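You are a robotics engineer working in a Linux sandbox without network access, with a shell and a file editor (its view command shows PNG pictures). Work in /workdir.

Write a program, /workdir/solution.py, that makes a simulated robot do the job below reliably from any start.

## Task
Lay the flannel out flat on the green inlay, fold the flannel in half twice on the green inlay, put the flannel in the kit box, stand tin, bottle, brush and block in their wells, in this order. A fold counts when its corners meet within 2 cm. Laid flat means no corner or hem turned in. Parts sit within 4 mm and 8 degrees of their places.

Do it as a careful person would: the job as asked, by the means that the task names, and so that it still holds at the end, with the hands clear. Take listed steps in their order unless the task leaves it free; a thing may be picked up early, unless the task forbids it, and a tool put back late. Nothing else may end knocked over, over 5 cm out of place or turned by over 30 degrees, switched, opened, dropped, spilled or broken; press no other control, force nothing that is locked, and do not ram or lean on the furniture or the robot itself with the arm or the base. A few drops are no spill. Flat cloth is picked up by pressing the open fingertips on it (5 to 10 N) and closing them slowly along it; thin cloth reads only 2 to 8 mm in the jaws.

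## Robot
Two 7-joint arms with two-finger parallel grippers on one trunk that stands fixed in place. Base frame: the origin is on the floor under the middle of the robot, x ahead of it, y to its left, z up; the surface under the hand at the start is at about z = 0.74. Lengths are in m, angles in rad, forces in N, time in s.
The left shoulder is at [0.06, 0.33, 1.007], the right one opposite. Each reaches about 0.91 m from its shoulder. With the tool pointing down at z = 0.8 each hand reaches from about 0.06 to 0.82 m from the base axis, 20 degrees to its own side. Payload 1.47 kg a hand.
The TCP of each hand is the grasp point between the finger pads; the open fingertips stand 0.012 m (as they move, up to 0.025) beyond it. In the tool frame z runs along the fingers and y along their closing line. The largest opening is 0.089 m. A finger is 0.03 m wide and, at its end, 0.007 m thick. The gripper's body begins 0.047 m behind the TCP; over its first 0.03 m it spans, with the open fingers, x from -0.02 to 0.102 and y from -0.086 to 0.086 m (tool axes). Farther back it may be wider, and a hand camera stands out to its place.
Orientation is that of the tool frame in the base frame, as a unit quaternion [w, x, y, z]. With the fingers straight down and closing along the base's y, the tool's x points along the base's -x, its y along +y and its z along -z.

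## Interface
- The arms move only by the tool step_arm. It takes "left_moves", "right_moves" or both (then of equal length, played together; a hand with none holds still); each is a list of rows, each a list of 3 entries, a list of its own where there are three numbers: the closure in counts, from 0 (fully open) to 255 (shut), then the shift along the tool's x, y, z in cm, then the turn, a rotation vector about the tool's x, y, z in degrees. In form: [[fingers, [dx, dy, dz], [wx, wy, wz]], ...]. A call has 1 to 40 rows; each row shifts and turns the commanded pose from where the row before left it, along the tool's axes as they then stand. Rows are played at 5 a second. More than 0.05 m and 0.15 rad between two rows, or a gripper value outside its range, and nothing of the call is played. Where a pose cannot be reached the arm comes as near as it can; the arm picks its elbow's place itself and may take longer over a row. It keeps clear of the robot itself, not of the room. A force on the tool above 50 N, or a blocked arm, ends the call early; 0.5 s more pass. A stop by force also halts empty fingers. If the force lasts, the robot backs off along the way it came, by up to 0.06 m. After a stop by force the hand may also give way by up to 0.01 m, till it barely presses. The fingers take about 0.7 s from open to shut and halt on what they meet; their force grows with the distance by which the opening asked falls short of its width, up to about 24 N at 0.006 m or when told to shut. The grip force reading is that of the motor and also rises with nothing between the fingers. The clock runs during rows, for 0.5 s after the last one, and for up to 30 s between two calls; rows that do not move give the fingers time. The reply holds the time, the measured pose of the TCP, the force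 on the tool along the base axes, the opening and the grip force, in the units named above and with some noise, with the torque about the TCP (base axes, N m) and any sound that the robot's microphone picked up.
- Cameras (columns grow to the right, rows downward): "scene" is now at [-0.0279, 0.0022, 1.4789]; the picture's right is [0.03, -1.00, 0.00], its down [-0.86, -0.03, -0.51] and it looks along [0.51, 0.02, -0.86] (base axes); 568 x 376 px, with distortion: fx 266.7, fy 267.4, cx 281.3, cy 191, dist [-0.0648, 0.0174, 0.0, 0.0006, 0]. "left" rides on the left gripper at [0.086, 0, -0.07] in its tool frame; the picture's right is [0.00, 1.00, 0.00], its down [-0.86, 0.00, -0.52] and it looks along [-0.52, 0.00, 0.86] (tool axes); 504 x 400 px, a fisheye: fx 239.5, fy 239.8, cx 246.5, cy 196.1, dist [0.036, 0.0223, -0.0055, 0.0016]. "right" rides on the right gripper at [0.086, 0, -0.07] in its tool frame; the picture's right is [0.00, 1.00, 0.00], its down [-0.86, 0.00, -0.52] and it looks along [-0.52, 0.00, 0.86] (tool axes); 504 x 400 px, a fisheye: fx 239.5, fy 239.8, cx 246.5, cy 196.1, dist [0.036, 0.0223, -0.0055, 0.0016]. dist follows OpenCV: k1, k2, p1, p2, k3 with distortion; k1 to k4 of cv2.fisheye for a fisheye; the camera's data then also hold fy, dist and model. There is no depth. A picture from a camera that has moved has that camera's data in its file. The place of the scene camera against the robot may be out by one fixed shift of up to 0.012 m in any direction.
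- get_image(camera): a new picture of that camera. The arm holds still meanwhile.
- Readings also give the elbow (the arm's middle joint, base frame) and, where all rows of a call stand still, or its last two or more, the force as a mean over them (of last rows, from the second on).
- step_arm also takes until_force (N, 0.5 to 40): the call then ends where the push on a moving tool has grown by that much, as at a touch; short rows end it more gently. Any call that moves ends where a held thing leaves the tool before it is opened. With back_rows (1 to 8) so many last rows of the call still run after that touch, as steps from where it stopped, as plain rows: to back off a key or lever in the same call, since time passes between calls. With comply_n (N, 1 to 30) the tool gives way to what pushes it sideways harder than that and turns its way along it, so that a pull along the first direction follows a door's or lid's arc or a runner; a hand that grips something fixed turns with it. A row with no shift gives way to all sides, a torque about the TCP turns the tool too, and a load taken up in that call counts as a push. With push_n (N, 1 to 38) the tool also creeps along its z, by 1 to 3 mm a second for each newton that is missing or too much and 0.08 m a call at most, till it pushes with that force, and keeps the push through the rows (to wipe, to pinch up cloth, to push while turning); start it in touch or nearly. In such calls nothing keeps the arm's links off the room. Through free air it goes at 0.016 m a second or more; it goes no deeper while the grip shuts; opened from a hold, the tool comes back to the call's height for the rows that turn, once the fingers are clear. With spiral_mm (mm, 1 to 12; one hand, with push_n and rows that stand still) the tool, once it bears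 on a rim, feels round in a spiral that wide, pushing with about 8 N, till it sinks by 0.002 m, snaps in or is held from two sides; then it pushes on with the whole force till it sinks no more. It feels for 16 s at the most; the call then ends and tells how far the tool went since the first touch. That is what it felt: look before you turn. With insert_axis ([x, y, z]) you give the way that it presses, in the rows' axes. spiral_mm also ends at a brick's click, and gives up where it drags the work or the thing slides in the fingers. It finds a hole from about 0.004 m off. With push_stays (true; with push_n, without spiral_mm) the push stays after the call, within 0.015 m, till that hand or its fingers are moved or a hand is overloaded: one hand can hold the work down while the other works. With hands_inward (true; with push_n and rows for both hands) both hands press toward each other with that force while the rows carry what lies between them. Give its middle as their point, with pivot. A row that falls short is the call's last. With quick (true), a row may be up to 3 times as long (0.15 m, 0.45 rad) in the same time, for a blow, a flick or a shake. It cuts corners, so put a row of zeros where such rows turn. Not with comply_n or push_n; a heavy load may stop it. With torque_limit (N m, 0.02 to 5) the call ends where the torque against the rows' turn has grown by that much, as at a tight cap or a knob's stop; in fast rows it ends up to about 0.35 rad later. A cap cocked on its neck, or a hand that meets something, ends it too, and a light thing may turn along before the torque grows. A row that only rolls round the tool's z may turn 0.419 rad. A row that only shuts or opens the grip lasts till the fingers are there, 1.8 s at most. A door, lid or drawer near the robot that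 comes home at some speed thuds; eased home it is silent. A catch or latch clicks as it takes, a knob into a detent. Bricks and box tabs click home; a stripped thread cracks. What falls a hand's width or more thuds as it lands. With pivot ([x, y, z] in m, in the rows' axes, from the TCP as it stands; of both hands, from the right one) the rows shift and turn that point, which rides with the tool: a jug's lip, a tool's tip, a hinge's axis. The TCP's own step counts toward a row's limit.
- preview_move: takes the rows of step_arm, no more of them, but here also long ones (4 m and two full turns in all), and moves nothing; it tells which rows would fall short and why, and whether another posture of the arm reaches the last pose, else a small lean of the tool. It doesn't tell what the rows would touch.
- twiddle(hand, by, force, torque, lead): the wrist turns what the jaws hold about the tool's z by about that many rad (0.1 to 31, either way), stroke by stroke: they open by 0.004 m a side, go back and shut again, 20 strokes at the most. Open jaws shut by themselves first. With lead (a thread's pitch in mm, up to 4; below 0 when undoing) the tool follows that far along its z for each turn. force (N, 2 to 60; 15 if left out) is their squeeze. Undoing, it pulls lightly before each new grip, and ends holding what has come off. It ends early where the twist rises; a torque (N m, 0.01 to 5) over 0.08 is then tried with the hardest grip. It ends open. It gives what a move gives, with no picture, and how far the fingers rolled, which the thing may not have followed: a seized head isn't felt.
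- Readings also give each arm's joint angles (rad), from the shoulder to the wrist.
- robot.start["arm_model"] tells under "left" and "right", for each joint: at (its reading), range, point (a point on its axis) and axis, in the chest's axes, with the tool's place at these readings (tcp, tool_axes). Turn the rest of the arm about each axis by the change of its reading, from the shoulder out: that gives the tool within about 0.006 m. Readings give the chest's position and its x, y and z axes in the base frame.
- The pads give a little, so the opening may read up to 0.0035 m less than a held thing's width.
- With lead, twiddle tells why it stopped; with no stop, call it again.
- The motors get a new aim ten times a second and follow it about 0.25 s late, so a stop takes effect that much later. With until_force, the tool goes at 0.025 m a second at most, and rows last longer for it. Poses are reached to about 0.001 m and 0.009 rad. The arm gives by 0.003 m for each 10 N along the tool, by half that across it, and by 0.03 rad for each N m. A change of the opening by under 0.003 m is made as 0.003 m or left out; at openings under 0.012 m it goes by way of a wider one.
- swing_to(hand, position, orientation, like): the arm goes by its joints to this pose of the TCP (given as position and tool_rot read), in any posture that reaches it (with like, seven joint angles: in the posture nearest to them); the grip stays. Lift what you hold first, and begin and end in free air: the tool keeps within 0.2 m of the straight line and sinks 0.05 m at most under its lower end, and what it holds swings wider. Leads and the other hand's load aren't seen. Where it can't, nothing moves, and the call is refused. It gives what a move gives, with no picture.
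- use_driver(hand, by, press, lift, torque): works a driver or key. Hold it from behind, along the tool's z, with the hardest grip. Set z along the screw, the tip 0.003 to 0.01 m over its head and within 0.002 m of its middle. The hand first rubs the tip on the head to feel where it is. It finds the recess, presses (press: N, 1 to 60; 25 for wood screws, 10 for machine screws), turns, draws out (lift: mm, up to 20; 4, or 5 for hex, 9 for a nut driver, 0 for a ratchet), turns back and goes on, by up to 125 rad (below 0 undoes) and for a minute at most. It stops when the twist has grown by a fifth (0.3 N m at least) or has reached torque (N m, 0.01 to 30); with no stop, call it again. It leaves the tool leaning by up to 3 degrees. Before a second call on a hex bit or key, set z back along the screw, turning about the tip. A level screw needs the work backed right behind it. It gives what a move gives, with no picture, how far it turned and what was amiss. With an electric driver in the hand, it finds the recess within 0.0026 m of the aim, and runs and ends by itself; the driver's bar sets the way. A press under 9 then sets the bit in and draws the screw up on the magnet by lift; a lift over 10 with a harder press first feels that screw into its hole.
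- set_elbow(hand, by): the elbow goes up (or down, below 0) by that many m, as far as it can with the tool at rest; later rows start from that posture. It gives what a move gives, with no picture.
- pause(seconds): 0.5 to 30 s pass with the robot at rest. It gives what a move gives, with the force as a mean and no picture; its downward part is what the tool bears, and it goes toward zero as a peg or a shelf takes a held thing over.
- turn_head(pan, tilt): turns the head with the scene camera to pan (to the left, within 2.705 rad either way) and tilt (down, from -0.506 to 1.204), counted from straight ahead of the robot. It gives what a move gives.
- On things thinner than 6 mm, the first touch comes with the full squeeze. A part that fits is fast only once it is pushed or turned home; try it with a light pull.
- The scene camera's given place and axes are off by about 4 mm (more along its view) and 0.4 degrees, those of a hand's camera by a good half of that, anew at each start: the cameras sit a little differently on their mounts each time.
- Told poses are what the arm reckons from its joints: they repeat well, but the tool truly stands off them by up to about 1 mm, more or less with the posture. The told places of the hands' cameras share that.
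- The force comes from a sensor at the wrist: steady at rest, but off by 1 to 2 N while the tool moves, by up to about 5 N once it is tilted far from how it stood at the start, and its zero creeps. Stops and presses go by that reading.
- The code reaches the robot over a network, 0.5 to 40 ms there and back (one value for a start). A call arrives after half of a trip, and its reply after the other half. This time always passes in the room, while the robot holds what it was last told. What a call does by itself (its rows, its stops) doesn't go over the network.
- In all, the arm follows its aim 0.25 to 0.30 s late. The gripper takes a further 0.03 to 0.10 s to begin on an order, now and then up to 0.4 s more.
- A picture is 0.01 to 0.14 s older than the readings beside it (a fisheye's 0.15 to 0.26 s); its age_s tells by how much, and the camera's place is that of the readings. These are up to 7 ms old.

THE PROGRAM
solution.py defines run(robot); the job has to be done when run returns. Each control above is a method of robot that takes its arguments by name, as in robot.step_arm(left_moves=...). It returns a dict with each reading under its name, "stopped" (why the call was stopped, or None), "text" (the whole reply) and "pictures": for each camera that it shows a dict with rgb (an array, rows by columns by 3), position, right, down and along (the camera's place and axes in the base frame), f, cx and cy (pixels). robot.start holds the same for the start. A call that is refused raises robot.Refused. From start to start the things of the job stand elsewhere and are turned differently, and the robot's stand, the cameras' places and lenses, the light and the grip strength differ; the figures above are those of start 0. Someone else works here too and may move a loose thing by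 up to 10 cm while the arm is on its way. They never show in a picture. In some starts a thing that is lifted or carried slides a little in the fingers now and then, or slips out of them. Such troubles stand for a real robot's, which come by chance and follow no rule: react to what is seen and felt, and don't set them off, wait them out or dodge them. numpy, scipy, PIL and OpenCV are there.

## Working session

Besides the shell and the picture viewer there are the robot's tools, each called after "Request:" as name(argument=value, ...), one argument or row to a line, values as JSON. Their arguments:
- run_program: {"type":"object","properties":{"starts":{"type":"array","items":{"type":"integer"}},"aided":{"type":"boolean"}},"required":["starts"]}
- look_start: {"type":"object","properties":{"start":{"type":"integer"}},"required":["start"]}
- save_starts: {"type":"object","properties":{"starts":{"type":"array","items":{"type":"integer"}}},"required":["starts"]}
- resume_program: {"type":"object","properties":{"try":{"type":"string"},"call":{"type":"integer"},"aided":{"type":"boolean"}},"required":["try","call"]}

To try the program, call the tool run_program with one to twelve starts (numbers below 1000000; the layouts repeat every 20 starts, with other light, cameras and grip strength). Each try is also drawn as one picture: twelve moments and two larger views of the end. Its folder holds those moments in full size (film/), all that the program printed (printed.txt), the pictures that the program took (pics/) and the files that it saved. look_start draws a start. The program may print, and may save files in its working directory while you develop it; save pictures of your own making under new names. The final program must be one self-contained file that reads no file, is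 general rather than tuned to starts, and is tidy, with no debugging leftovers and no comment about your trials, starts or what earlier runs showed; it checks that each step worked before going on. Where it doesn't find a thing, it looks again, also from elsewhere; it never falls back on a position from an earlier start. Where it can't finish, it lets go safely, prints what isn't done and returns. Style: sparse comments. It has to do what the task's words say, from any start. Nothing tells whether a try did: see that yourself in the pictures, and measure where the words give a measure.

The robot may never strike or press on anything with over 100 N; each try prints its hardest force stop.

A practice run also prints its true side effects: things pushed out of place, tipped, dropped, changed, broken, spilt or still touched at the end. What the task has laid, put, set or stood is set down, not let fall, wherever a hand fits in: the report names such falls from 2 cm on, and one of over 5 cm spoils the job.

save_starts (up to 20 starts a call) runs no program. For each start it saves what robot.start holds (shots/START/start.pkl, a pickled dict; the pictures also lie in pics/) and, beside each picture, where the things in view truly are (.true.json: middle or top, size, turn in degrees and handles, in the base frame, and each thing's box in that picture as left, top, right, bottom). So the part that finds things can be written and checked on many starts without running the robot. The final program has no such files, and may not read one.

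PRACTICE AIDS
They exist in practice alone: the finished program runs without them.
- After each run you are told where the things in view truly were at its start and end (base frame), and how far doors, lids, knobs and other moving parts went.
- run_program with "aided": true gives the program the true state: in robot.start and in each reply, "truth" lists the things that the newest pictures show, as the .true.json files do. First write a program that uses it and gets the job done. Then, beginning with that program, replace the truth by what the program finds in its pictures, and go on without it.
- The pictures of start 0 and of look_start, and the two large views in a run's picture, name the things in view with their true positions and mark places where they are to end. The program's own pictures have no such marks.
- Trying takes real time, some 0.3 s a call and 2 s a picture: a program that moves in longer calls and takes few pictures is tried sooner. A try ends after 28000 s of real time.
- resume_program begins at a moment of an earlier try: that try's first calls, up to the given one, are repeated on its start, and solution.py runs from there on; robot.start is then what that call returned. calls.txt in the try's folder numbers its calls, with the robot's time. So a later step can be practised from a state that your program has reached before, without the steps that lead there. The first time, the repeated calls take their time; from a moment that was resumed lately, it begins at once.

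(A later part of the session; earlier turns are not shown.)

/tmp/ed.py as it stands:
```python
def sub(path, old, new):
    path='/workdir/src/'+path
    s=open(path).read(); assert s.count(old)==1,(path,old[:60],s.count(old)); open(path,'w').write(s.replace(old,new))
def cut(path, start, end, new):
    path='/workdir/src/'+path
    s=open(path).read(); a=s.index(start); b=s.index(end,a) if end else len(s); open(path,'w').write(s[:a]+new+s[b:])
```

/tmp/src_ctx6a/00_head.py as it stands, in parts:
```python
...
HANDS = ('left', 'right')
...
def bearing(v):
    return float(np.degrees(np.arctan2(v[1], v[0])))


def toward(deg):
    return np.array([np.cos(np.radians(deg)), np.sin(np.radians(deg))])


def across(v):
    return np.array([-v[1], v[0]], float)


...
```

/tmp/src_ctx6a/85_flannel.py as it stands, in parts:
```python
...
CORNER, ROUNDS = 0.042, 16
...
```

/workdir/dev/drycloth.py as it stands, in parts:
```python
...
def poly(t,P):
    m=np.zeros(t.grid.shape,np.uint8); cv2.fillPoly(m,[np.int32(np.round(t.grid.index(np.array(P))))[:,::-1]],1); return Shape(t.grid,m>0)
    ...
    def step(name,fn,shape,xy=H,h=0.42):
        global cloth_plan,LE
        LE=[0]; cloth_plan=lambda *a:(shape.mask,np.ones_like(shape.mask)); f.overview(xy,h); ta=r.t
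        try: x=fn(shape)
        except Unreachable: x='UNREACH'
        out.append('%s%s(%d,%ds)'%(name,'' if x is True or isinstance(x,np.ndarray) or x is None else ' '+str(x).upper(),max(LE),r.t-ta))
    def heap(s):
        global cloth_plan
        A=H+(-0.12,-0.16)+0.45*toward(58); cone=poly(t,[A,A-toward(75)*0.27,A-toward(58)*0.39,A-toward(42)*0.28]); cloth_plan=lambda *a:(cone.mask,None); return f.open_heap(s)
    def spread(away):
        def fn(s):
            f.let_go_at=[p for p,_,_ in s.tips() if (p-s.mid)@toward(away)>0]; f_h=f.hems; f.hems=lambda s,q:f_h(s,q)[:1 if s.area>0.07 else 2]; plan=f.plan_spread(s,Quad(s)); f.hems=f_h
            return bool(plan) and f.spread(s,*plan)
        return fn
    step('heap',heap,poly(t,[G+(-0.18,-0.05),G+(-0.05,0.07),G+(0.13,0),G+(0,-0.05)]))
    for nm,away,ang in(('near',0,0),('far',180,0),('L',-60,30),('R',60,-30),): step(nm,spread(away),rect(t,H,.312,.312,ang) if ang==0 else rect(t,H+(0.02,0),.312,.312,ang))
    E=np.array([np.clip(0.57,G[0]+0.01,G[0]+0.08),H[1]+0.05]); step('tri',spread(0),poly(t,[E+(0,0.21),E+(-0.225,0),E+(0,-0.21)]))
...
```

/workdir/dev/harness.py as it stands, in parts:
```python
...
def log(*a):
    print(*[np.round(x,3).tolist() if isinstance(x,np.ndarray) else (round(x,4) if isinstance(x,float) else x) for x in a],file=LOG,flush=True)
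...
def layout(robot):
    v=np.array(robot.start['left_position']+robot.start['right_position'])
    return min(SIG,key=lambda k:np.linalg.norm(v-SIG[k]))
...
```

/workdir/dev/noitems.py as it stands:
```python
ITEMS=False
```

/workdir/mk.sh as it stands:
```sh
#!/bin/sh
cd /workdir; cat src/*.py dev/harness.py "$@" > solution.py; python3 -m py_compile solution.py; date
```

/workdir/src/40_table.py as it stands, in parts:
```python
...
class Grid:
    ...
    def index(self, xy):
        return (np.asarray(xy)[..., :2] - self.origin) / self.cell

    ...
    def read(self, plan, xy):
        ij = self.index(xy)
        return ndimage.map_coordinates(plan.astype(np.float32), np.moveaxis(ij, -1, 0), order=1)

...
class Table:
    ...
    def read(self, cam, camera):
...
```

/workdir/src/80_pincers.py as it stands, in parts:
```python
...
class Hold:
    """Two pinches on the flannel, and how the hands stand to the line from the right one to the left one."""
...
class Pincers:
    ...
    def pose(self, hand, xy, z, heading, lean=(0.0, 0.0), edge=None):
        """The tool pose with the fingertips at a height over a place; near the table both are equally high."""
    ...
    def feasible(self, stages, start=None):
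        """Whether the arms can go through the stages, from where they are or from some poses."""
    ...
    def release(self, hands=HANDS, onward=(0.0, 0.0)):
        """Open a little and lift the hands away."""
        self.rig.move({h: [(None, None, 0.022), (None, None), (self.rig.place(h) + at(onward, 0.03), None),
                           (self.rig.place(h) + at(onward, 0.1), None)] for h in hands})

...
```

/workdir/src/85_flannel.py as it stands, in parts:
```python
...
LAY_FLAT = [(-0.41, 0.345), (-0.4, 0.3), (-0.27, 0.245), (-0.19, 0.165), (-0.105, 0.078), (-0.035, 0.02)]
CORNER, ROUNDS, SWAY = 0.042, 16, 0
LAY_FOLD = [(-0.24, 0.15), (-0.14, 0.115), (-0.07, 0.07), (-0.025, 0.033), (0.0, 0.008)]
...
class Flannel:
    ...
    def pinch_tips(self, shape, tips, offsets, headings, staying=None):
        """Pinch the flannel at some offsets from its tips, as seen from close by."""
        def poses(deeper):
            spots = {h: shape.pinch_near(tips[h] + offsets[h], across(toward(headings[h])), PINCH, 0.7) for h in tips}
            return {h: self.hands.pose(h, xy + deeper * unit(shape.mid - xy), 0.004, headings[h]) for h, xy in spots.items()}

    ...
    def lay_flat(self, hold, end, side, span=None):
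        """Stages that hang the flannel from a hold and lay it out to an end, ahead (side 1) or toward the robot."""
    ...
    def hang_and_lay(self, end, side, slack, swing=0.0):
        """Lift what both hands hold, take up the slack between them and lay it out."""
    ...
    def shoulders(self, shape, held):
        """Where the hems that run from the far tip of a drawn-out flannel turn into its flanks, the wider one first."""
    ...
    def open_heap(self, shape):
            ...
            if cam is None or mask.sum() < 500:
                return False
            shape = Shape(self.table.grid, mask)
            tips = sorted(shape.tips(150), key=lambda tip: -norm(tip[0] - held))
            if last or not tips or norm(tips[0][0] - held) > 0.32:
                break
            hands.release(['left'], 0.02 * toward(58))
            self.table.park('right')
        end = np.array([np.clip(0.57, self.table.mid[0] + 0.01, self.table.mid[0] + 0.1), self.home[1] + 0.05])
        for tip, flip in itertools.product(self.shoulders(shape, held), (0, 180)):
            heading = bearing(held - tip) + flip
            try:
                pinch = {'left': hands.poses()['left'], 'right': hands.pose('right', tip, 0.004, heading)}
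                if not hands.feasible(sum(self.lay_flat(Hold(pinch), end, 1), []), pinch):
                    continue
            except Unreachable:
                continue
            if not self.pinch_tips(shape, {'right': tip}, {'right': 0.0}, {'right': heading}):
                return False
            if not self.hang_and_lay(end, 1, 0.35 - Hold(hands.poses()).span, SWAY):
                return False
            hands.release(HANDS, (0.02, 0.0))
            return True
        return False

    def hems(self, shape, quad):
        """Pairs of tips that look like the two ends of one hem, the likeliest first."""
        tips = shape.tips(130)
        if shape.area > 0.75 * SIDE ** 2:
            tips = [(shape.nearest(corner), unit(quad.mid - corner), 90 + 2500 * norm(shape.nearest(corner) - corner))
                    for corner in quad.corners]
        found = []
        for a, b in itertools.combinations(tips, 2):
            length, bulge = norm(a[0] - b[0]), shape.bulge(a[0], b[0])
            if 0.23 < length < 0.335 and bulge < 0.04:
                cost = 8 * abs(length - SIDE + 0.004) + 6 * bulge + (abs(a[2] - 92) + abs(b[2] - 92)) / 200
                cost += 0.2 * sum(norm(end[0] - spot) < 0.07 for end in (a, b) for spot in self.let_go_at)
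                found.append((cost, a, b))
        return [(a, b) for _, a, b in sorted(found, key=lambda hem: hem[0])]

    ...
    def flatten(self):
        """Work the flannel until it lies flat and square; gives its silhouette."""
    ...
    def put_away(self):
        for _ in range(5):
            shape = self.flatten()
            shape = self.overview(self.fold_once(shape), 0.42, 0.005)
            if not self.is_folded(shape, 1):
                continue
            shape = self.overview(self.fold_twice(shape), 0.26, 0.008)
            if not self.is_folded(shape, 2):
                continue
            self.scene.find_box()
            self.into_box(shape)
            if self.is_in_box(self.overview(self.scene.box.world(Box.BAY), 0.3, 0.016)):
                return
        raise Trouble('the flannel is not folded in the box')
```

```bash
cd /workdir && cat > /tmp/e.py <<'E'
exec(open('/tmp/ed.py').read())
F='85_flannel.py'
sub(F,"CORNER, ROUNDS, SWAY = 0.042, 16, 0","CORNER, ROUNDS, SWAY, ATTEMPTS = 0.042, 16, 0, 5")
sub(F,"for _ in range(5):\n            shape = self.flatten()","for _ in range(ATTEMPTS):\n            shape = self.flatten()")
cut(F,"        end = np.array([np.clip(0.57,","    def hems(",'''        for tip, flip in itertools.product(self.shoulders(shape, held), (0, 180)):
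            # The larger part goes down on its face, so that its creases turn up, where they can be wiped open.
            side = 1 if across(held - tip) @ (shape.mid - tip) < 0 else -1
            heading = bearing(held - tip) + flip
            end = (np.clip(0.47 + 0.1 * side, *np.sort(self.table.mid[0] + side * np.array([0.07, 0.17]))), self.home[1] + 0.03)
            try:
                pinch = {'left': hands.poses()['left'], 'right': hands.pose('right', tip, 0.004, heading)}
                if not hands.feasible(sum(self.lay_flat(Hold(pinch), np.array(end), side), []), pinch):
                    continue
            except Unreachable:
                continue
            if not self.pinch_tips(shape, {'right': tip}, {'right': 0.0}, {'right': heading}):
                return False
            if not self.hang_and_lay(np.array(end), side, 0.35 - Hold(hands.poses()).span, side * SWAY):
                return False
            hands.release(HANDS, (0.02 * side, 0.0))
            return True
        return False

''')
s=open('/workdir/dev/drycloth.py').read()
s=s.replace("def heap(s):","def heap(s,m=1):").replace("[A,A-toward(75)*0.27,A-toward(58)*0.39,A-toward(42)*0.28]","[A,A-toward(58+m*17)*0.29,A-toward(58)*0.39,A-toward(58-m*10)*0.28]")
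s=s.replace("    step('heap',heap,poly(t,[G+(-0.18,-0.05),G+(-0.05,0.07),G+(0.13,0),G+(0,-0.05)]))","    for m in(1,-1): step('heap',lambda s:heap(s,m),poly(t,[G+(-0.18,-0.05),G+(-0.05,0.07),G+(0.13,0),G+(0,-0.05)])); E=np.mean(f.let_go_at,0); sd=1 if E[0]>G[0] else -1; f.let_go_at=[]; step('kite%d'%sd,spread(90-90*sd),poly(t,[E+(0,0.19),E+(-sd*0.28,0.07),E+(-sd*0.13,-0.21),E+(0,-0.14)]))")
s=s.replace("    step('heap'","    step('heap'")
i=s.index("    for m in(1,-1): step('heap'"); j=s.index("\n",i); line=s[i:j+1]; s=s[:i]+s[j+1:]; k=s.index("    for nm,away,ang in"); s=s[:k]+line+"    if os.environ.get('KITE'): print(n,' '.join(out),flush=True); continue\n"+s[k:]
open('/workdir/dev/drycloth.py','w').write(s)
E
python /tmp/e.py; export KITE=1; (python dev/drycloth.py 0 1 2 3 4 5 6 7 8 9 > /tmp/d1.txt 2>&1 & python dev/drycloth.py 10 11 12 13 14 15 16 17 18 19 > /tmp/d2.txt 2>&1; wait); cat /tmp/d1.txt /tmp/d2.txt
```

```text
0 heap(35,41s) kite-1(0,22s) heap(0,41s) kite1(23,18s)
1 heap(35,40s) kite-1(0,22s) heap(0,41s) kite1(32,19s)
2 heap(29,41s) kite-1(0,22s) heap(8,40s) kite1(29,19s)
3 heap(35,41s) kite-1(0,22s) heap(0,41s) kite1(29,19s)
4 heap(35,41s) kite-1(0,22s) heap(0,41s) kite1(29,18s)
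5 heap(35,42s) kite-1(0,22s) heap(14,40s) kite1(38,19s)
6 heap(35,39s) kite-1(8,18s) heap(14,41s) kite1(38,18s)
7 heap(35,40s) kite-1(0,22s) heap(0,41s) kite1(32,18s)
8 heap(35,41s) kite-1(5,22s) heap(0,41s) kite1(38,18s)
9 heap(35,40s) kite-1(8,22s) heap(0,41s) kite1(38,22s)
10 heap(35,40s) kite-1(5,18s) heap(0,41s) kite1(38,22s)
11 heap(35,40s) kite-1(0,22s) heap(0,41s) kite1(29,19s)
12 heap(32,40s) kite-1(5,22s) heap(0,41s) kite1(35,22s)
13 heap(35,40s) kite-1(2,22s) heap(0,41s) kite1(35,19s)
14 heap(32,40s) kite-1(11,18s) heap(0,40s) kite1(38,22s)
15 heap(35,42s) kite-1(0,22s) heap(0,41s) kite1(32,19s)
16 heap(35,40s) kite-1(0,18s) heap(0,41s) kite1(38,18s)
17 heap(35,40s) kite-1(0,22s) heap(0,41s) kite1(32,18s)
18 heap(35,40s) kite-1(0,22s) heap(0,41s) kite1(26,18s)
19 heap(35,40s) kite-1(23,23s) heap(0,40s) kite1(38,22s)
```

```bash
cd /workdir && cat > dev/x8.py <<'E'
_run8=run
def run(robot):
    global ROUNDS,ATTEMPTS,SWAY,CORNER
    L=layout(robot); ROUNDS,ATTEMPTS=10,1
    SWAY=0.09*(L%2==0); CORNER=0.042 if L%4<2 else 0.034
    log('variant',SWAY,CORNER); _run8(robot)
E
./mk.sh dev/h2.py dev/h3.py dev/noitems.py dev/x8.py
```

```text
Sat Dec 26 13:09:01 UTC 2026
```

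Request:
run_program(
  starts=[0,1,2,3,4,5,6,7,8,9,10,11],
  aided=true,
)

```text
start 0: the program ran to its end; ended at 283 s after 149 calls; force stops 0; side effects: none; picture: runs/036_start0/film.png
truly, at the start (base frame, m): flannel middle [0.469, 0.105, 0.756], its own corners [[0.581, 0.131, 0.741], [0.478, 0.104, 0.74], [0.302, 0.063, 0.741], [0.522, 0.137, 0.749]], 26% lying open; green inlay top [0.47, 0.1, 0.74], turned -90.0 degrees; kit box top [0.343, -0.265, 0.746], turned -109.0 degrees; kit box middle [0.374, -0.276, 0.755], turned -109.0 degrees; polish tin middle [0.623, -0.325, 0.763], turned 105.0 degrees; cleaner bottle middle [0.623, -0.41, 0.751], turned -173.0 degrees; round brush middle [0.633, -0.209, 0.773], turned 112.0 degrees; buffing block middle [0.606, -0.16, 0.776], turned -126.0 degrees; small goods board middle [0.614, -0.243, 0.743], turned -82.0 degrees
truly, at the end (base frame, m): flannel middle [0.34, -0.261, 0.749], its own corners [[0.289, -0.164, 0.749], [0.29, -0.17, 0.748], [0.292, -0.167, 0.747], [0.296, -0.169, 0.751]], 26% lying open; green inlay top [0.47, 0.1, 0.74], turned -90.0 degrees; kit box top [0.343, -0.265, 0.746], turned -109.0 degrees; kit box middle [0.374, -0.276, 0.755], turned -109.0 degrees; polish tin middle [0.623, -0.325, 0.763], turned 105.0 degrees; cleaner bottle middle [0.623, -0.41, 0.751], turned -173.0 degrees; round brush middle [0.633, -0.209, 0.773], turned 112.0 degrees; buffing block middle [0.606, -0.16, 0.776], turned -126.0 degrees; small goods board middle [0.614, -0.243, 0.743], turned -82.0 degrees; purple t-shirt middle [0.463, 0.68, 0.772], its own corners (two of the hem, then the upper outer ends) [[0.384, 0.675, 0.741], [0.456, 0.684, 0.741], [0.512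, 0.581, 0.741], [0.408, 0.756, 0.741]], the middle of its top edge [0.547, 0.657, 0.745], 20% lying open

start 1: the program ran to its end; ended at 289 s after 152 calls; force stops 0; side effects: none; picture: runs/036_start1/film.png
truly, at the start (base frame, m): flannel middle [0.405, 0.153, 0.754], its own corners [[0.519, 0.179, 0.741], [0.415, 0.157, 0.741], [0.26, 0.087, 0.741], [0.404, 0.235, 0.741]], 26% lying open; green inlay top [0.47, 0.15, 0.74], turned -90.0 degrees; kit box top [0.419, -0.174, 0.746], turned 92.0 degrees; kit box middle [0.386, -0.175, 0.755], turned 92.0 degrees; polish tin middle [0.634, -0.228, 0.763], turned 42.0 degrees; cleaner bottle middle [0.584, -0.308, 0.782], turned 58.0 degrees; round brush middle [0.615, -0.119, 0.773], turned -27.0 degrees; buffing block middle [0.632, -0.071, 0.776], turned 8.0 degrees; small goods board middle [0.606, -0.189, 0.743], turned -88.0 degrees
truly, at the end (base frame, m): flannel middle [0.418, -0.171, 0.749], its own corners [[0.349, -0.088, 0.755], [0.344, -0.098, 0.751], [0.346, -0.091, 0.751], [0.348, -0.096, 0.747]], 26% lying open; green inlay top [0.47, 0.15, 0.74], turned -90.0 degrees; kit box top [0.419, -0.174, 0.746], turned 92.0 degrees; kit box middle [0.386, -0.175, 0.755], turned 92.0 degrees; polish tin middle [0.634, -0.228, 0.763], turned 42.0 degrees; cleaner bottle middle [0.584, -0.308, 0.782], turned 58.0 degrees; round brush middle [0.615, -0.119, 0.773], turned -27.0 degrees; buffing block middle [0.632, -0.071, 0.776], turned 8.0 degrees; small goods board middle [0.606, -0.189, 0.743], turned -88.0 degrees; purple t-shirt middle [0.463, 0.73, 0.772], its own corners (two of the hem, then the upper outer ends) [[0.384, 0.725, 0.741], [0.456, 0.734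, 0.741], [0.512, 0.631, 0.741], [0.408, 0.806, 0.741]], the middle of its top edge [0.547, 0.707, 0.745], 20% lying open
Not done: the flannel is not folded in the box

start 2: the program ran to its end; ended at 340 s after 191 calls; force stops 0; side effects: none; picture: runs/036_start2/film.png
truly, at the start (base frame, m): flannel middle [0.479, -0.01, 0.754], its own corners [[0.618, -0.016, 0.742], [0.493, -0.021, 0.741], [0.353, -0.102, 0.741], [0.458, 0.07, 0.741]], 28% lying open; green inlay top [0.52, 0.05, 0.74], turned -90.0 degrees; kit box top [0.391, -0.314, 0.746], turned -89.0 degrees; kit box middle [0.424, -0.314, 0.755], turned -89.0 degrees; polish tin middle [0.621, -0.355, 0.763], turned -112.0 degrees; cleaner bottle middle [0.616, -0.471, 0.751], turned -3.0 degrees; round brush middle [0.646, -0.253, 0.773], turned -109.0 degrees; buffing block middle [0.586, -0.203, 0.767], turned 92.0 degrees; small goods board middle [0.64, -0.31, 0.743], turned -90.0 degrees
truly, at the end (base frame, m): flannel middle [0.499, -0.015, 0.742], its own corners [[0.353, 0.154, 0.746], [0.661, 0.127, 0.742], [0.645, -0.183, 0.744], [0.384, -0.119, 0.741]], 93% lying open; green inlay top [0.52, 0.05, 0.74], turned -90.0 degrees; kit box top [0.391, -0.314, 0.746], turned -89.0 degrees; kit box middle [0.424, -0.314, 0.755], turned -89.0 degrees; polish tin middle [0.621, -0.355, 0.763], turned -112.0 degrees; cleaner bottle middle [0.616, -0.472, 0.751], turned -3.0 degrees; round brush middle [0.646, -0.253, 0.773], turned -109.0 degrees; buffing block middle [0.585, -0.203, 0.767], turned 91.0 degrees; small goods board middle [0.64, -0.31, 0.743], turned -90.0 degrees; purple t-shirt middle [0.513, 0.63, 0.772], its own corners (two of the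 hem, then the upper outer ends) [[0.434, 0.625, 0.741], [0.506, 0.634, 0.741], [0.562, 0.531, 0.741], [0.458, 0.706, 0.741]], the middle of its top edge [0.597, 0.607, 0.745], 20% lying open
Not done: the flannel does not lie flat

start 3: the program ran to its end; ended at 406 s after 209 calls; force stops 0; side effects: none; picture: runs/036_start3/film.png
truly, at the start (base frame, m): flannel middle [0.432, 0.085, 0.758], its own corners [[0.535, 0.14, 0.748], [0.467, 0.081, 0.74], [0.329, -0.033, 0.741], [0.382, 0.193, 0.741]], 28% lying open; green inlay top [0.47, 0.15, 0.74], turned -90.0 degrees; kit box top [0.366, -0.334, 0.746], turned -25.0 degrees; kit box middle [0.38, -0.304, 0.755], turned -25.0 degrees; polish tin middle [0.608, -0.277, 0.763], turned -91.0 degrees; cleaner bottle middle [0.577, -0.347, 0.782], turned 173.0 degrees; round brush middle [0.608, -0.205, 0.773], turned -91.0 degrees; buffing block middle [0.597, -0.08, 0.77], turned -178.0 degrees; small goods board middle [0.608, -0.241, 0.743], turned -91.0 degrees
truly, at the end (base frame, m): flannel middle [0.524, 0.138, 0.745], its own corners [[0.67, 0.297, 0.742], [0.672, -0.006, 0.751], [0.442, -0.017, 0.746], [0.363, 0.272, 0.742]], 81% lying open; green inlay top [0.47, 0.15, 0.74], turned -90.0 degrees; kit box top [0.366, -0.334, 0.746], turned -25.0 degrees; kit box middle [0.38, -0.304, 0.755], turned -25.0 degrees; polish tin middle [0.608, -0.277, 0.763], turned -91.0 degrees; cleaner bottle middle [0.577, -0.347, 0.782], turned 173.0 degrees; round brush middle [0.608, -0.205, 0.773], turned -91.0 degrees; buffing block middle [0.597, -0.08, 0.77], turned -178.0 degrees; small goods board middle [0.608, -0.241, 0.743], turned -91.0 degrees; purple t-shirt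 middle [0.463, 0.73, 0.772], its own corners (two of the hem, then the upper outer ends) [[0.384, 0.725, 0.741], [0.456, 0.734, 0.741], [0.512, 0.631, 0.741], [0.408, 0.806, 0.741]], the middle of its top edge [0.547, 0.707, 0.745], 20% lying open
Not done: the flannel does not lie flat

start 4: the program ran to its end; ended at 326 s after 172 calls; force stops 0; side effects: none; picture: runs/036_start4/film.png
truly, at the start (base frame, m): flannel middle [0.395, 0.075, 0.756], its own corners [[0.509, 0.09, 0.752], [0.406, 0.073, 0.74], [0.253, 0.061, 0.741], [0.433, 0.121, 0.747]], 27% lying open; green inlay top [0.47, 0.1, 0.74], turned -90.0 degrees; kit box top [0.363, -0.247, 0.746], turned 176.0 degrees; kit box middle [0.361, -0.28, 0.755], turned 176.0 degrees; polish tin middle [0.542, -0.3, 0.76], turned -94.0 degrees; cleaner bottle middle [0.544, -0.203, 0.776], turned 0.0 degrees; round brush middle [0.667, -0.386, 0.757], turned -93.0 degrees; buffing block middle [0.65, -0.088, 0.752], turned 164.0 degrees; small goods board middle [0.59, -0.26, 0.743], turned -90.0 degrees
truly, at the end (base frame, m): flannel middle [0.435, 0.153, 0.742], its own corners [[0.271, -0.001, 0.744], [0.526, 0.051, 0.741], [0.599, 0.295, 0.751], [0.29, 0.314, 0.744]], 93% lying open; green inlay top [0.47, 0.1, 0.74], turned -90.0 degrees; kit box top [0.363, -0.247, 0.746], turned 176.0 degrees; kit box middle [0.361, -0.28, 0.755], turned 176.0 degrees; polish tin middle [0.542, -0.3, 0.76], turned -94.0 degrees; cleaner bottle middle [0.544, -0.203, 0.776], turned 0.0 degrees; round brush middle [0.667, -0.386, 0.757], turned -93.0 degrees; buffing block middle [0.65, -0.088, 0.752], turned 164.0 degrees; small goods board middle [0.59, -0.26, 0.743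], turned -90.0 degrees; purple t-shirt middle [0.463, 0.68, 0.772], its own corners (two of the hem, then the upper outer ends) [[0.384, 0.675, 0.741], [0.456, 0.684, 0.741], [0.512, 0.581, 0.741], [0.408, 0.756, 0.741]], the middle of its top edge [0.547, 0.657, 0.745], 20% lying open
Not done: the flannel does not lie flat

start 5: the program ran to its end; ended at 323 s after 166 calls; force stops 0; side effects: none; picture: runs/036_start5/film.png
truly, at the start (base frame, m): flannel middle [0.578, -0.015, 0.757], its own corners [[0.679, 0.05, 0.741], [0.576, 0.007, 0.741], [0.438, -0.137, 0.741], [0.609, 0.041, 0.742]], 30% lying open; green inlay top [0.57, 0.05, 0.74], turned -90.0 degrees; kit box top [0.436, -0.372, 0.746], turned -89.0 degrees; kit box middle [0.469, -0.371, 0.755], turned -89.0 degrees; polish tin middle [0.704, -0.337, 0.763], turned 31.0 degrees; cleaner bottle middle [0.629, -0.424, 0.766], turned 43.0 degrees; round brush middle [0.716, -0.267, 0.773], turned 93.0 degrees; buffing block middle [0.612, -0.218, 0.752], turned -102.0 degrees; small goods board middle [0.696, -0.318, 0.743], turned -93.0 degrees
truly, at the end (base frame, m): flannel middle [0.421, -0.383, 0.752], its own corners [[0.364, -0.28, 0.751], [0.337, -0.387, 0.785], [0.322, -0.379, 0.785], [0.363, -0.287, 0.746]], 30% lying open; green inlay top [0.57, 0.05, 0.74], turned -90.0 degrees; kit box top [0.436, -0.372, 0.746], turned -89.0 degrees; kit box middle [0.469, -0.371, 0.755], turned -89.0 degrees; polish tin middle [0.704, -0.337, 0.763], turned 31.0 degrees; cleaner bottle middle [0.629, -0.424, 0.766], turned 43.0 degrees; round brush middle [0.716, -0.267, 0.773], turned 93.0 degrees; buffing block middle [0.612, -0.218, 0.752], turned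 -102.0 degrees; small goods board middle [0.696, -0.318, 0.743], turned -93.0 degrees; purple t-shirt middle [0.563, 0.629, 0.772], its own corners (two of the hem, then the upper outer ends) [[0.484, 0.625, 0.741], [0.556, 0.633, 0.741], [0.612, 0.531, 0.741], [0.508, 0.706, 0.741]], the middle of its top edge [0.647, 0.607, 0.745], 20% lying open
Not done: the flannel is not folded in the box

start 6: the program ran to its end; ended at 421 s after 191 calls; force stops 0; side effects: none; picture: runs/036_start6/film.png
truly, at the start (base frame, m): flannel middle [0.563, 0.195, 0.757], its own corners [[0.664, 0.249, 0.741], [0.554, 0.23, 0.741], [0.406, 0.108, 0.741], [0.604, 0.249, 0.762]], 29% lying open; green inlay top [0.62, 0.2, 0.74], turned -90.0 degrees; kit box top [0.543, -0.209, 0.746], turned 5.0 degrees; kit box middle [0.54, -0.176, 0.755], turned 5.0 degrees; polish tin middle [0.721, -0.193, 0.763], turned -84.0 degrees; cleaner bottle middle [0.751, -0.273, 0.782], turned -163.0 degrees; round brush middle [0.74, -0.13, 0.773], turned 84.0 degrees; buffing block middle [0.731, -0.077, 0.776], turned -7.0 degrees; small goods board middle [0.717, -0.158, 0.743], turned -84.0 degrees
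truly, at the end (base frame, m): flannel middle [0.544, 0.186, 0.749], its own corners [[0.588, 0.325, 0.742], [0.595, 0.095, 0.74], [0.405, 0.071, 0.741], [0.481, 0.316, 0.741]], 49% lying open; green inlay top [0.62, 0.2, 0.74], turned -90.0 degrees; kit box top [0.543, -0.209, 0.746], turned 5.0 degrees; kit box middle [0.54, -0.176, 0.755], turned 5.0 degrees; polish tin middle [0.721, -0.193, 0.763], turned -84.0 degrees; cleaner bottle middle [0.751, -0.273, 0.782], turned -163.0 degrees; round brush middle [0.74, -0.13, 0.773], turned 84.0 degrees; buffing block middle [0.731, -0.077, 0.776], turned -7.0 degrees; small goods board middle [0.717, -0.158, 0.743], turned -84.0 degrees; purple t-shirt middle [0.613, 0.78, 0.772], its own corners (two of the hem, then the upper outer ends) [[0.534, 0.775, 0.741], [0.606, 0.784, 0.741], [0.662, 0.681, 0.741], [0.558, 0.856, 0.741]], the middle of its top edge [0.697, 0.757, 0.745], 20% lying open
Not done: the flannel does not lie flat

start 7: the program ran to its end; ended at 349 s after 195 calls; force stops 0; side effects: none; picture: runs/036_start7/film.png
truly, at the start (base frame, m): flannel middle [0.433, 0.14, 0.756], its own corners [[0.543, 0.164, 0.741], [0.435, 0.138, 0.741], [0.283, 0.102, 0.741], [0.439, 0.207, 0.741]], 25% lying open; green inlay top [0.47, 0.15, 0.74], turned -90.0 degrees; kit box top [0.402, -0.146, 0.746], turned 175.0 degrees; kit box middle [0.4, -0.179, 0.755], turned 175.0 degrees; polish tin middle [0.594, -0.255, 0.763], turned -42.0 degrees; cleaner bottle middle [0.598, -0.379, 0.751], turned -172.0 degrees; round brush middle [0.594, -0.171, 0.773], turned -83.0 degrees; buffing block middle [0.576, -0.051, 0.752], turned 109.0 degrees; small goods board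 middle [0.598, -0.207, 0.743], turned -83.0 degrees
truly, at the end (base frame, m): flannel middle [0.394, 0.219, 0.742], its own corners [[0.497, 0.398, 0.741], [0.58, 0.098, 0.741], [0.279, 0.046, 0.752], [0.241, 0.316, 0.741]], 87% lying open; green inlay top [0.47, 0.15, 0.74], turned -90.0 degrees; kit box top [0.402, -0.146, 0.746], turned 175.0 degrees; kit box middle [0.4, -0.179, 0.755], turned 175.0 degrees; polish tin middle [0.594, -0.255, 0.763], turned -42.0 degrees; cleaner bottle middle [0.598, -0.379, 0.751], turned -172.0 degrees; round brush middle [0.594, -0.171, 0.773], turned -83.0 degrees; buffing block middle [0.576, -0.051, 0.752], turned 109.0 degrees; small goods board middle [0.598, -0.207, 0.743], turned -83.0 degrees; purple t-shirt middle [0.463, 0.73, 0.772], its own corners (two of the hem, then the upper outer ends) [[0.384, 0.725, 0.741], [0.456, 0.734, 0.741], [0.512, 0.631, 0.741], [0.408, 0.806, 0.741]], the middle of its top edge [0.547, 0.707, 0.745], 20% lying open
Not done: the flannel does not lie flat

start 8: the program ran to its end; ended at 277 s after 140 calls; force stops 0; side effects: none; picture: runs/036_start8/film.png
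truly, at the start (base frame, m): flannel middle [0.505, 0.189, 0.755], its own corners [[0.61, 0.185, 0.741], [0.507, 0.177, 0.741], [0.357, 0.114, 0.741], [0.549, 0.271, 0.741]], 30% lying open; green inlay top [0.52, 0.2, 0.74], turned -90.0 degrees; kit box top [0.423, -0.146, 0.746], turned -177.0 degrees; kit box middle [0.425, -0.179, 0.755], turned -177.0 degrees; polish tin middle [0.626, -0.235, 0.763], turned 130.0 degrees; cleaner bottle middle [0.721, -0.258, 0.751], turned -88.0 degrees; round brush middle [0.633, -0.134, 0.773], turned -20.0 degrees; buffing block middle [0.63, -0.048, 0.776], turned 11.0 degrees; small goods board middle [0.644, -0.16, 0.743], turned -88.0 degrees
truly, at the end (base frame, m): flannel middle [0.424, -0.145, 0.75], its own corners [[0.354, -0.058, 0.749], [0.344, -0.071, 0.749], [0.358, -0.06, 0.748], [0.351, -0.087, 0.752]], 26% lying open; green inlay top [0.52, 0.2, 0.74], turned -90.0 degrees; kit box top [0.423, -0.146, 0.746], turned -177.0 degrees; kit box middle [0.425, -0.179, 0.755], turned -177.0 degrees; polish tin middle [0.626, -0.235, 0.763], turned 130.0 degrees; cleaner bottle middle [0.721, -0.258, 0.751], turned -88.0 degrees; round brush middle [0.633, -0.134, 0.773], turned -20.0 degrees; buffing block middle [0.63, -0.048, 0.776], turned 11.0 degrees; small goods board middle [0.644, -0.16, 0.743], turned -88.0 degrees; purple t-shirt middle [0.513, 0.78, 0.772], its own corners (two of the hem, then the upper outer ends) [[0.434, 0.775, 0.741], [0.506, 0.784, 0.741], [0.562, 0.681, 0.741], [0.458, 0.856, 0.741]], the middle of its top edge [0.597, 0.757, 0.745], 20% lying open
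Not done: the flannel is not folded in the box

start 9: the program ran to its end; ended at 368 s after 198 calls; force stops 0; side effects: none; picture: runs/036_start9/film.png
truly, at the start (base frame, m): flannel middle [0.455, 0.167, 0.756], its own corners [[0.557, 0.209, 0.741], [0.467, 0.186, 0.741], [0.318, 0.086, 0.741], [0.462, 0.243, 0.741]], 29% lying open; green inlay top [0.52, 0.2, 0.74], turned -90.0 degrees; kit box top [0.442, -0.126, 0.746], turned -167.0 degrees; kit box middle [0.449, -0.158, 0.755], turned -167.0 degrees; polish tin middle [0.657, -0.292, 0.762], turned 2.0 degrees; cleaner bottle middle [0.714, -0.059, 0.751], turned 91.0 degrees; round brush middle [0.669, -0.108, 0.773], turned -78.0 degrees; buffing block middle [0.64, -0.06, 0.776], turned -90.0 degrees; small goods board middle [0.64, -0.16, 0.743], turned -90.0 degrees
truly, at the end (base frame, m): flannel middle [0.547, 0.213, 0.742], its own corners [[0.694, 0.053, 0.743], [0.713, 0.35, 0.741], [0.412, 0.372, 0.749], [0.393, 0.08, 0.743]], 92% lying open; green inlay top [0.52, 0.2, 0.74], turned -90.0 degrees; kit box top [0.442, -0.126, 0.746], turned -167.0 degrees; kit box middle [0.449, -0.158, 0.755], turned -167.0 degrees; polish tin middle [0.657, -0.292, 0.762], turned 2.0 degrees; cleaner bottle middle [0.714, -0.059, 0.751], turned 91.0 degrees; round brush middle [0.669, -0.108, 0.773], turned -78.0 degrees; buffing block middle [0.64, -0.06, 0.776], turned -90.0 degrees; small goods board middle [0.64, -0.16, 0.743], turned -90.0 degrees; purple t-shirt middle [0.513, 0.78, 0.772], its own corners (two of the hem, then the upper outer ends) [[0.434, 0.775, 0.741], [0.506, 0.784, 0.741], [0.562, 0.681, 0.741], [0.458, 0.856, 0.741]], the middle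 of its top edge [0.597, 0.757, 0.745], 20% lying open
Not done: the flannel does not lie flat

start 10: the program ran to its end; ended at 379 s after 195 calls; force stops 0; side effects: none; picture: runs/036_start10/film.png
truly, at the start (base frame, m): flannel middle [0.427, 0.09, 0.756], its own corners [[0.538, 0.131, 0.741], [0.437, 0.096, 0.74], [0.265, 0.011, 0.741], [0.469, 0.142, 0.741]], 29% lying open; green inlay top [0.52, 0.15, 0.74], turned -90.0 degrees; kit box top [0.39, -0.259, 0.746], turned -88.0 degrees; kit box middle [0.423, -0.258, 0.755], turned -88.0 degrees; polish tin middle [0.683, -0.258, 0.761], turned 31.0 degrees; cleaner bottle middle [0.578, -0.162, 0.767], turned -46.0 degrees; round brush middle [0.651, -0.161, 0.773], turned -169.0 degrees; buffing block middle [0.587, -0.048, 0.752], turned 43.0 degrees; small goods board middle [0.64, -0.21, 0.743], turned -90.0 degrees
truly, at the end (base frame, m): flannel middle [0.463, 0.2, 0.745], its own corners [[0.618, 0.044, 0.745], [0.545, 0.31, 0.742], [0.313, 0.333, 0.756], [0.324, 0.057, 0.757]], 82% lying open; green inlay top [0.52, 0.15, 0.74], turned -90.0 degrees; kit box top [0.39, -0.259, 0.746], turned -88.0 degrees; kit box middle [0.423, -0.258, 0.755], turned -88.0 degrees; polish tin middle [0.683, -0.258, 0.761], turned 31.0 degrees; cleaner bottle middle [0.578, -0.162, 0.767], turned -46.0 degrees; round brush middle [0.651, -0.161, 0.773], turned -169.0 degrees; buffing block middle [0.587, -0.048, 0.752], turned 43.0 degrees; small goods board middle [0.64, -0.21, 0.743], turned -90.0 degrees; purple t-shirt middle [0.513, 0.729, 0.772], its own corners (two of the hem, then the upper outer ends) [[0.434, 0.725, 0.741], [0.506, 0.733, 0.741], [0.562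, 0.631, 0.741], [0.458, 0.806, 0.741]], the middle of its top edge [0.597, 0.707, 0.745], 20% lying open
Not done: the flannel does not lie flat

start 11: the program ran to its end; ended at 437 s after 239 calls; force stops 0; side effects: none; picture: runs/036_start11/film.png
truly, at the start (base frame, m): flannel middle [0.435, 0.065, 0.753], its own corners [[0.536, 0.112, 0.741], [0.43, 0.108, 0.741], [0.288, -0.005, 0.741], [0.454, 0.14, 0.741]], 31% lying open; green inlay top [0.47, 0.15, 0.74], turned -90.0 degrees; kit box top [0.402, -0.179, 0.746], turned 168.0 degrees; kit box middle [0.395, -0.212, 0.755], turned 168.0 degrees; polish tin middle [0.576, -0.28, 0.763], turned 9.0 degrees; cleaner bottle middle [0.656, -0.347, 0.751], turned -87.0 degrees; round brush middle [0.597, -0.185, 0.773], turned -55.0 degrees; buffing block middle [0.577, -0.129, 0.776], turned -87.0 degrees; small goods board middle [0.582, -0.229, 0.743], turned -87.0 degrees
truly, at the end (base frame, m): flannel middle [0.469, 0.144, 0.745], its own corners [[0.552, 0.266, 0.741], [0.56, 0.268, 0.741], [0.324, 0.176, 0.754], [0.331, 0.126, 0.74]], 44% lying open; green inlay top [0.47, 0.15, 0.74], turned -90.0 degrees; kit box top [0.402, -0.179, 0.746], turned 168.0 degrees; kit box middle [0.395, -0.212, 0.755], turned 168.0 degrees; polish tin middle [0.576, -0.28, 0.763], turned 9.0 degrees; cleaner bottle middle [0.656, -0.347, 0.751], turned -87.0 degrees; round brush middle [0.597, -0.185, 0.773], turned -55.0 degrees; buffing block middle [0.577, -0.129, 0.776], turned -87.0 degrees; small goods board middle [0.582, -0.229, 0.743], turned -87.0 degrees; purple t-shirt middle [0.463, 0.729, 0.772], its own corners (two of the hem, then the upper outer ends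) [[0.384, 0.725, 0.741], [0.456, 0.733, 0.741], [0.512, 0.631, 0.741], [0.408, 0.806, 0.741]], the middle of its top edge [0.547, 0.707, 0.745], 20% lying open
Not done: the flannel is not folded in the box
```

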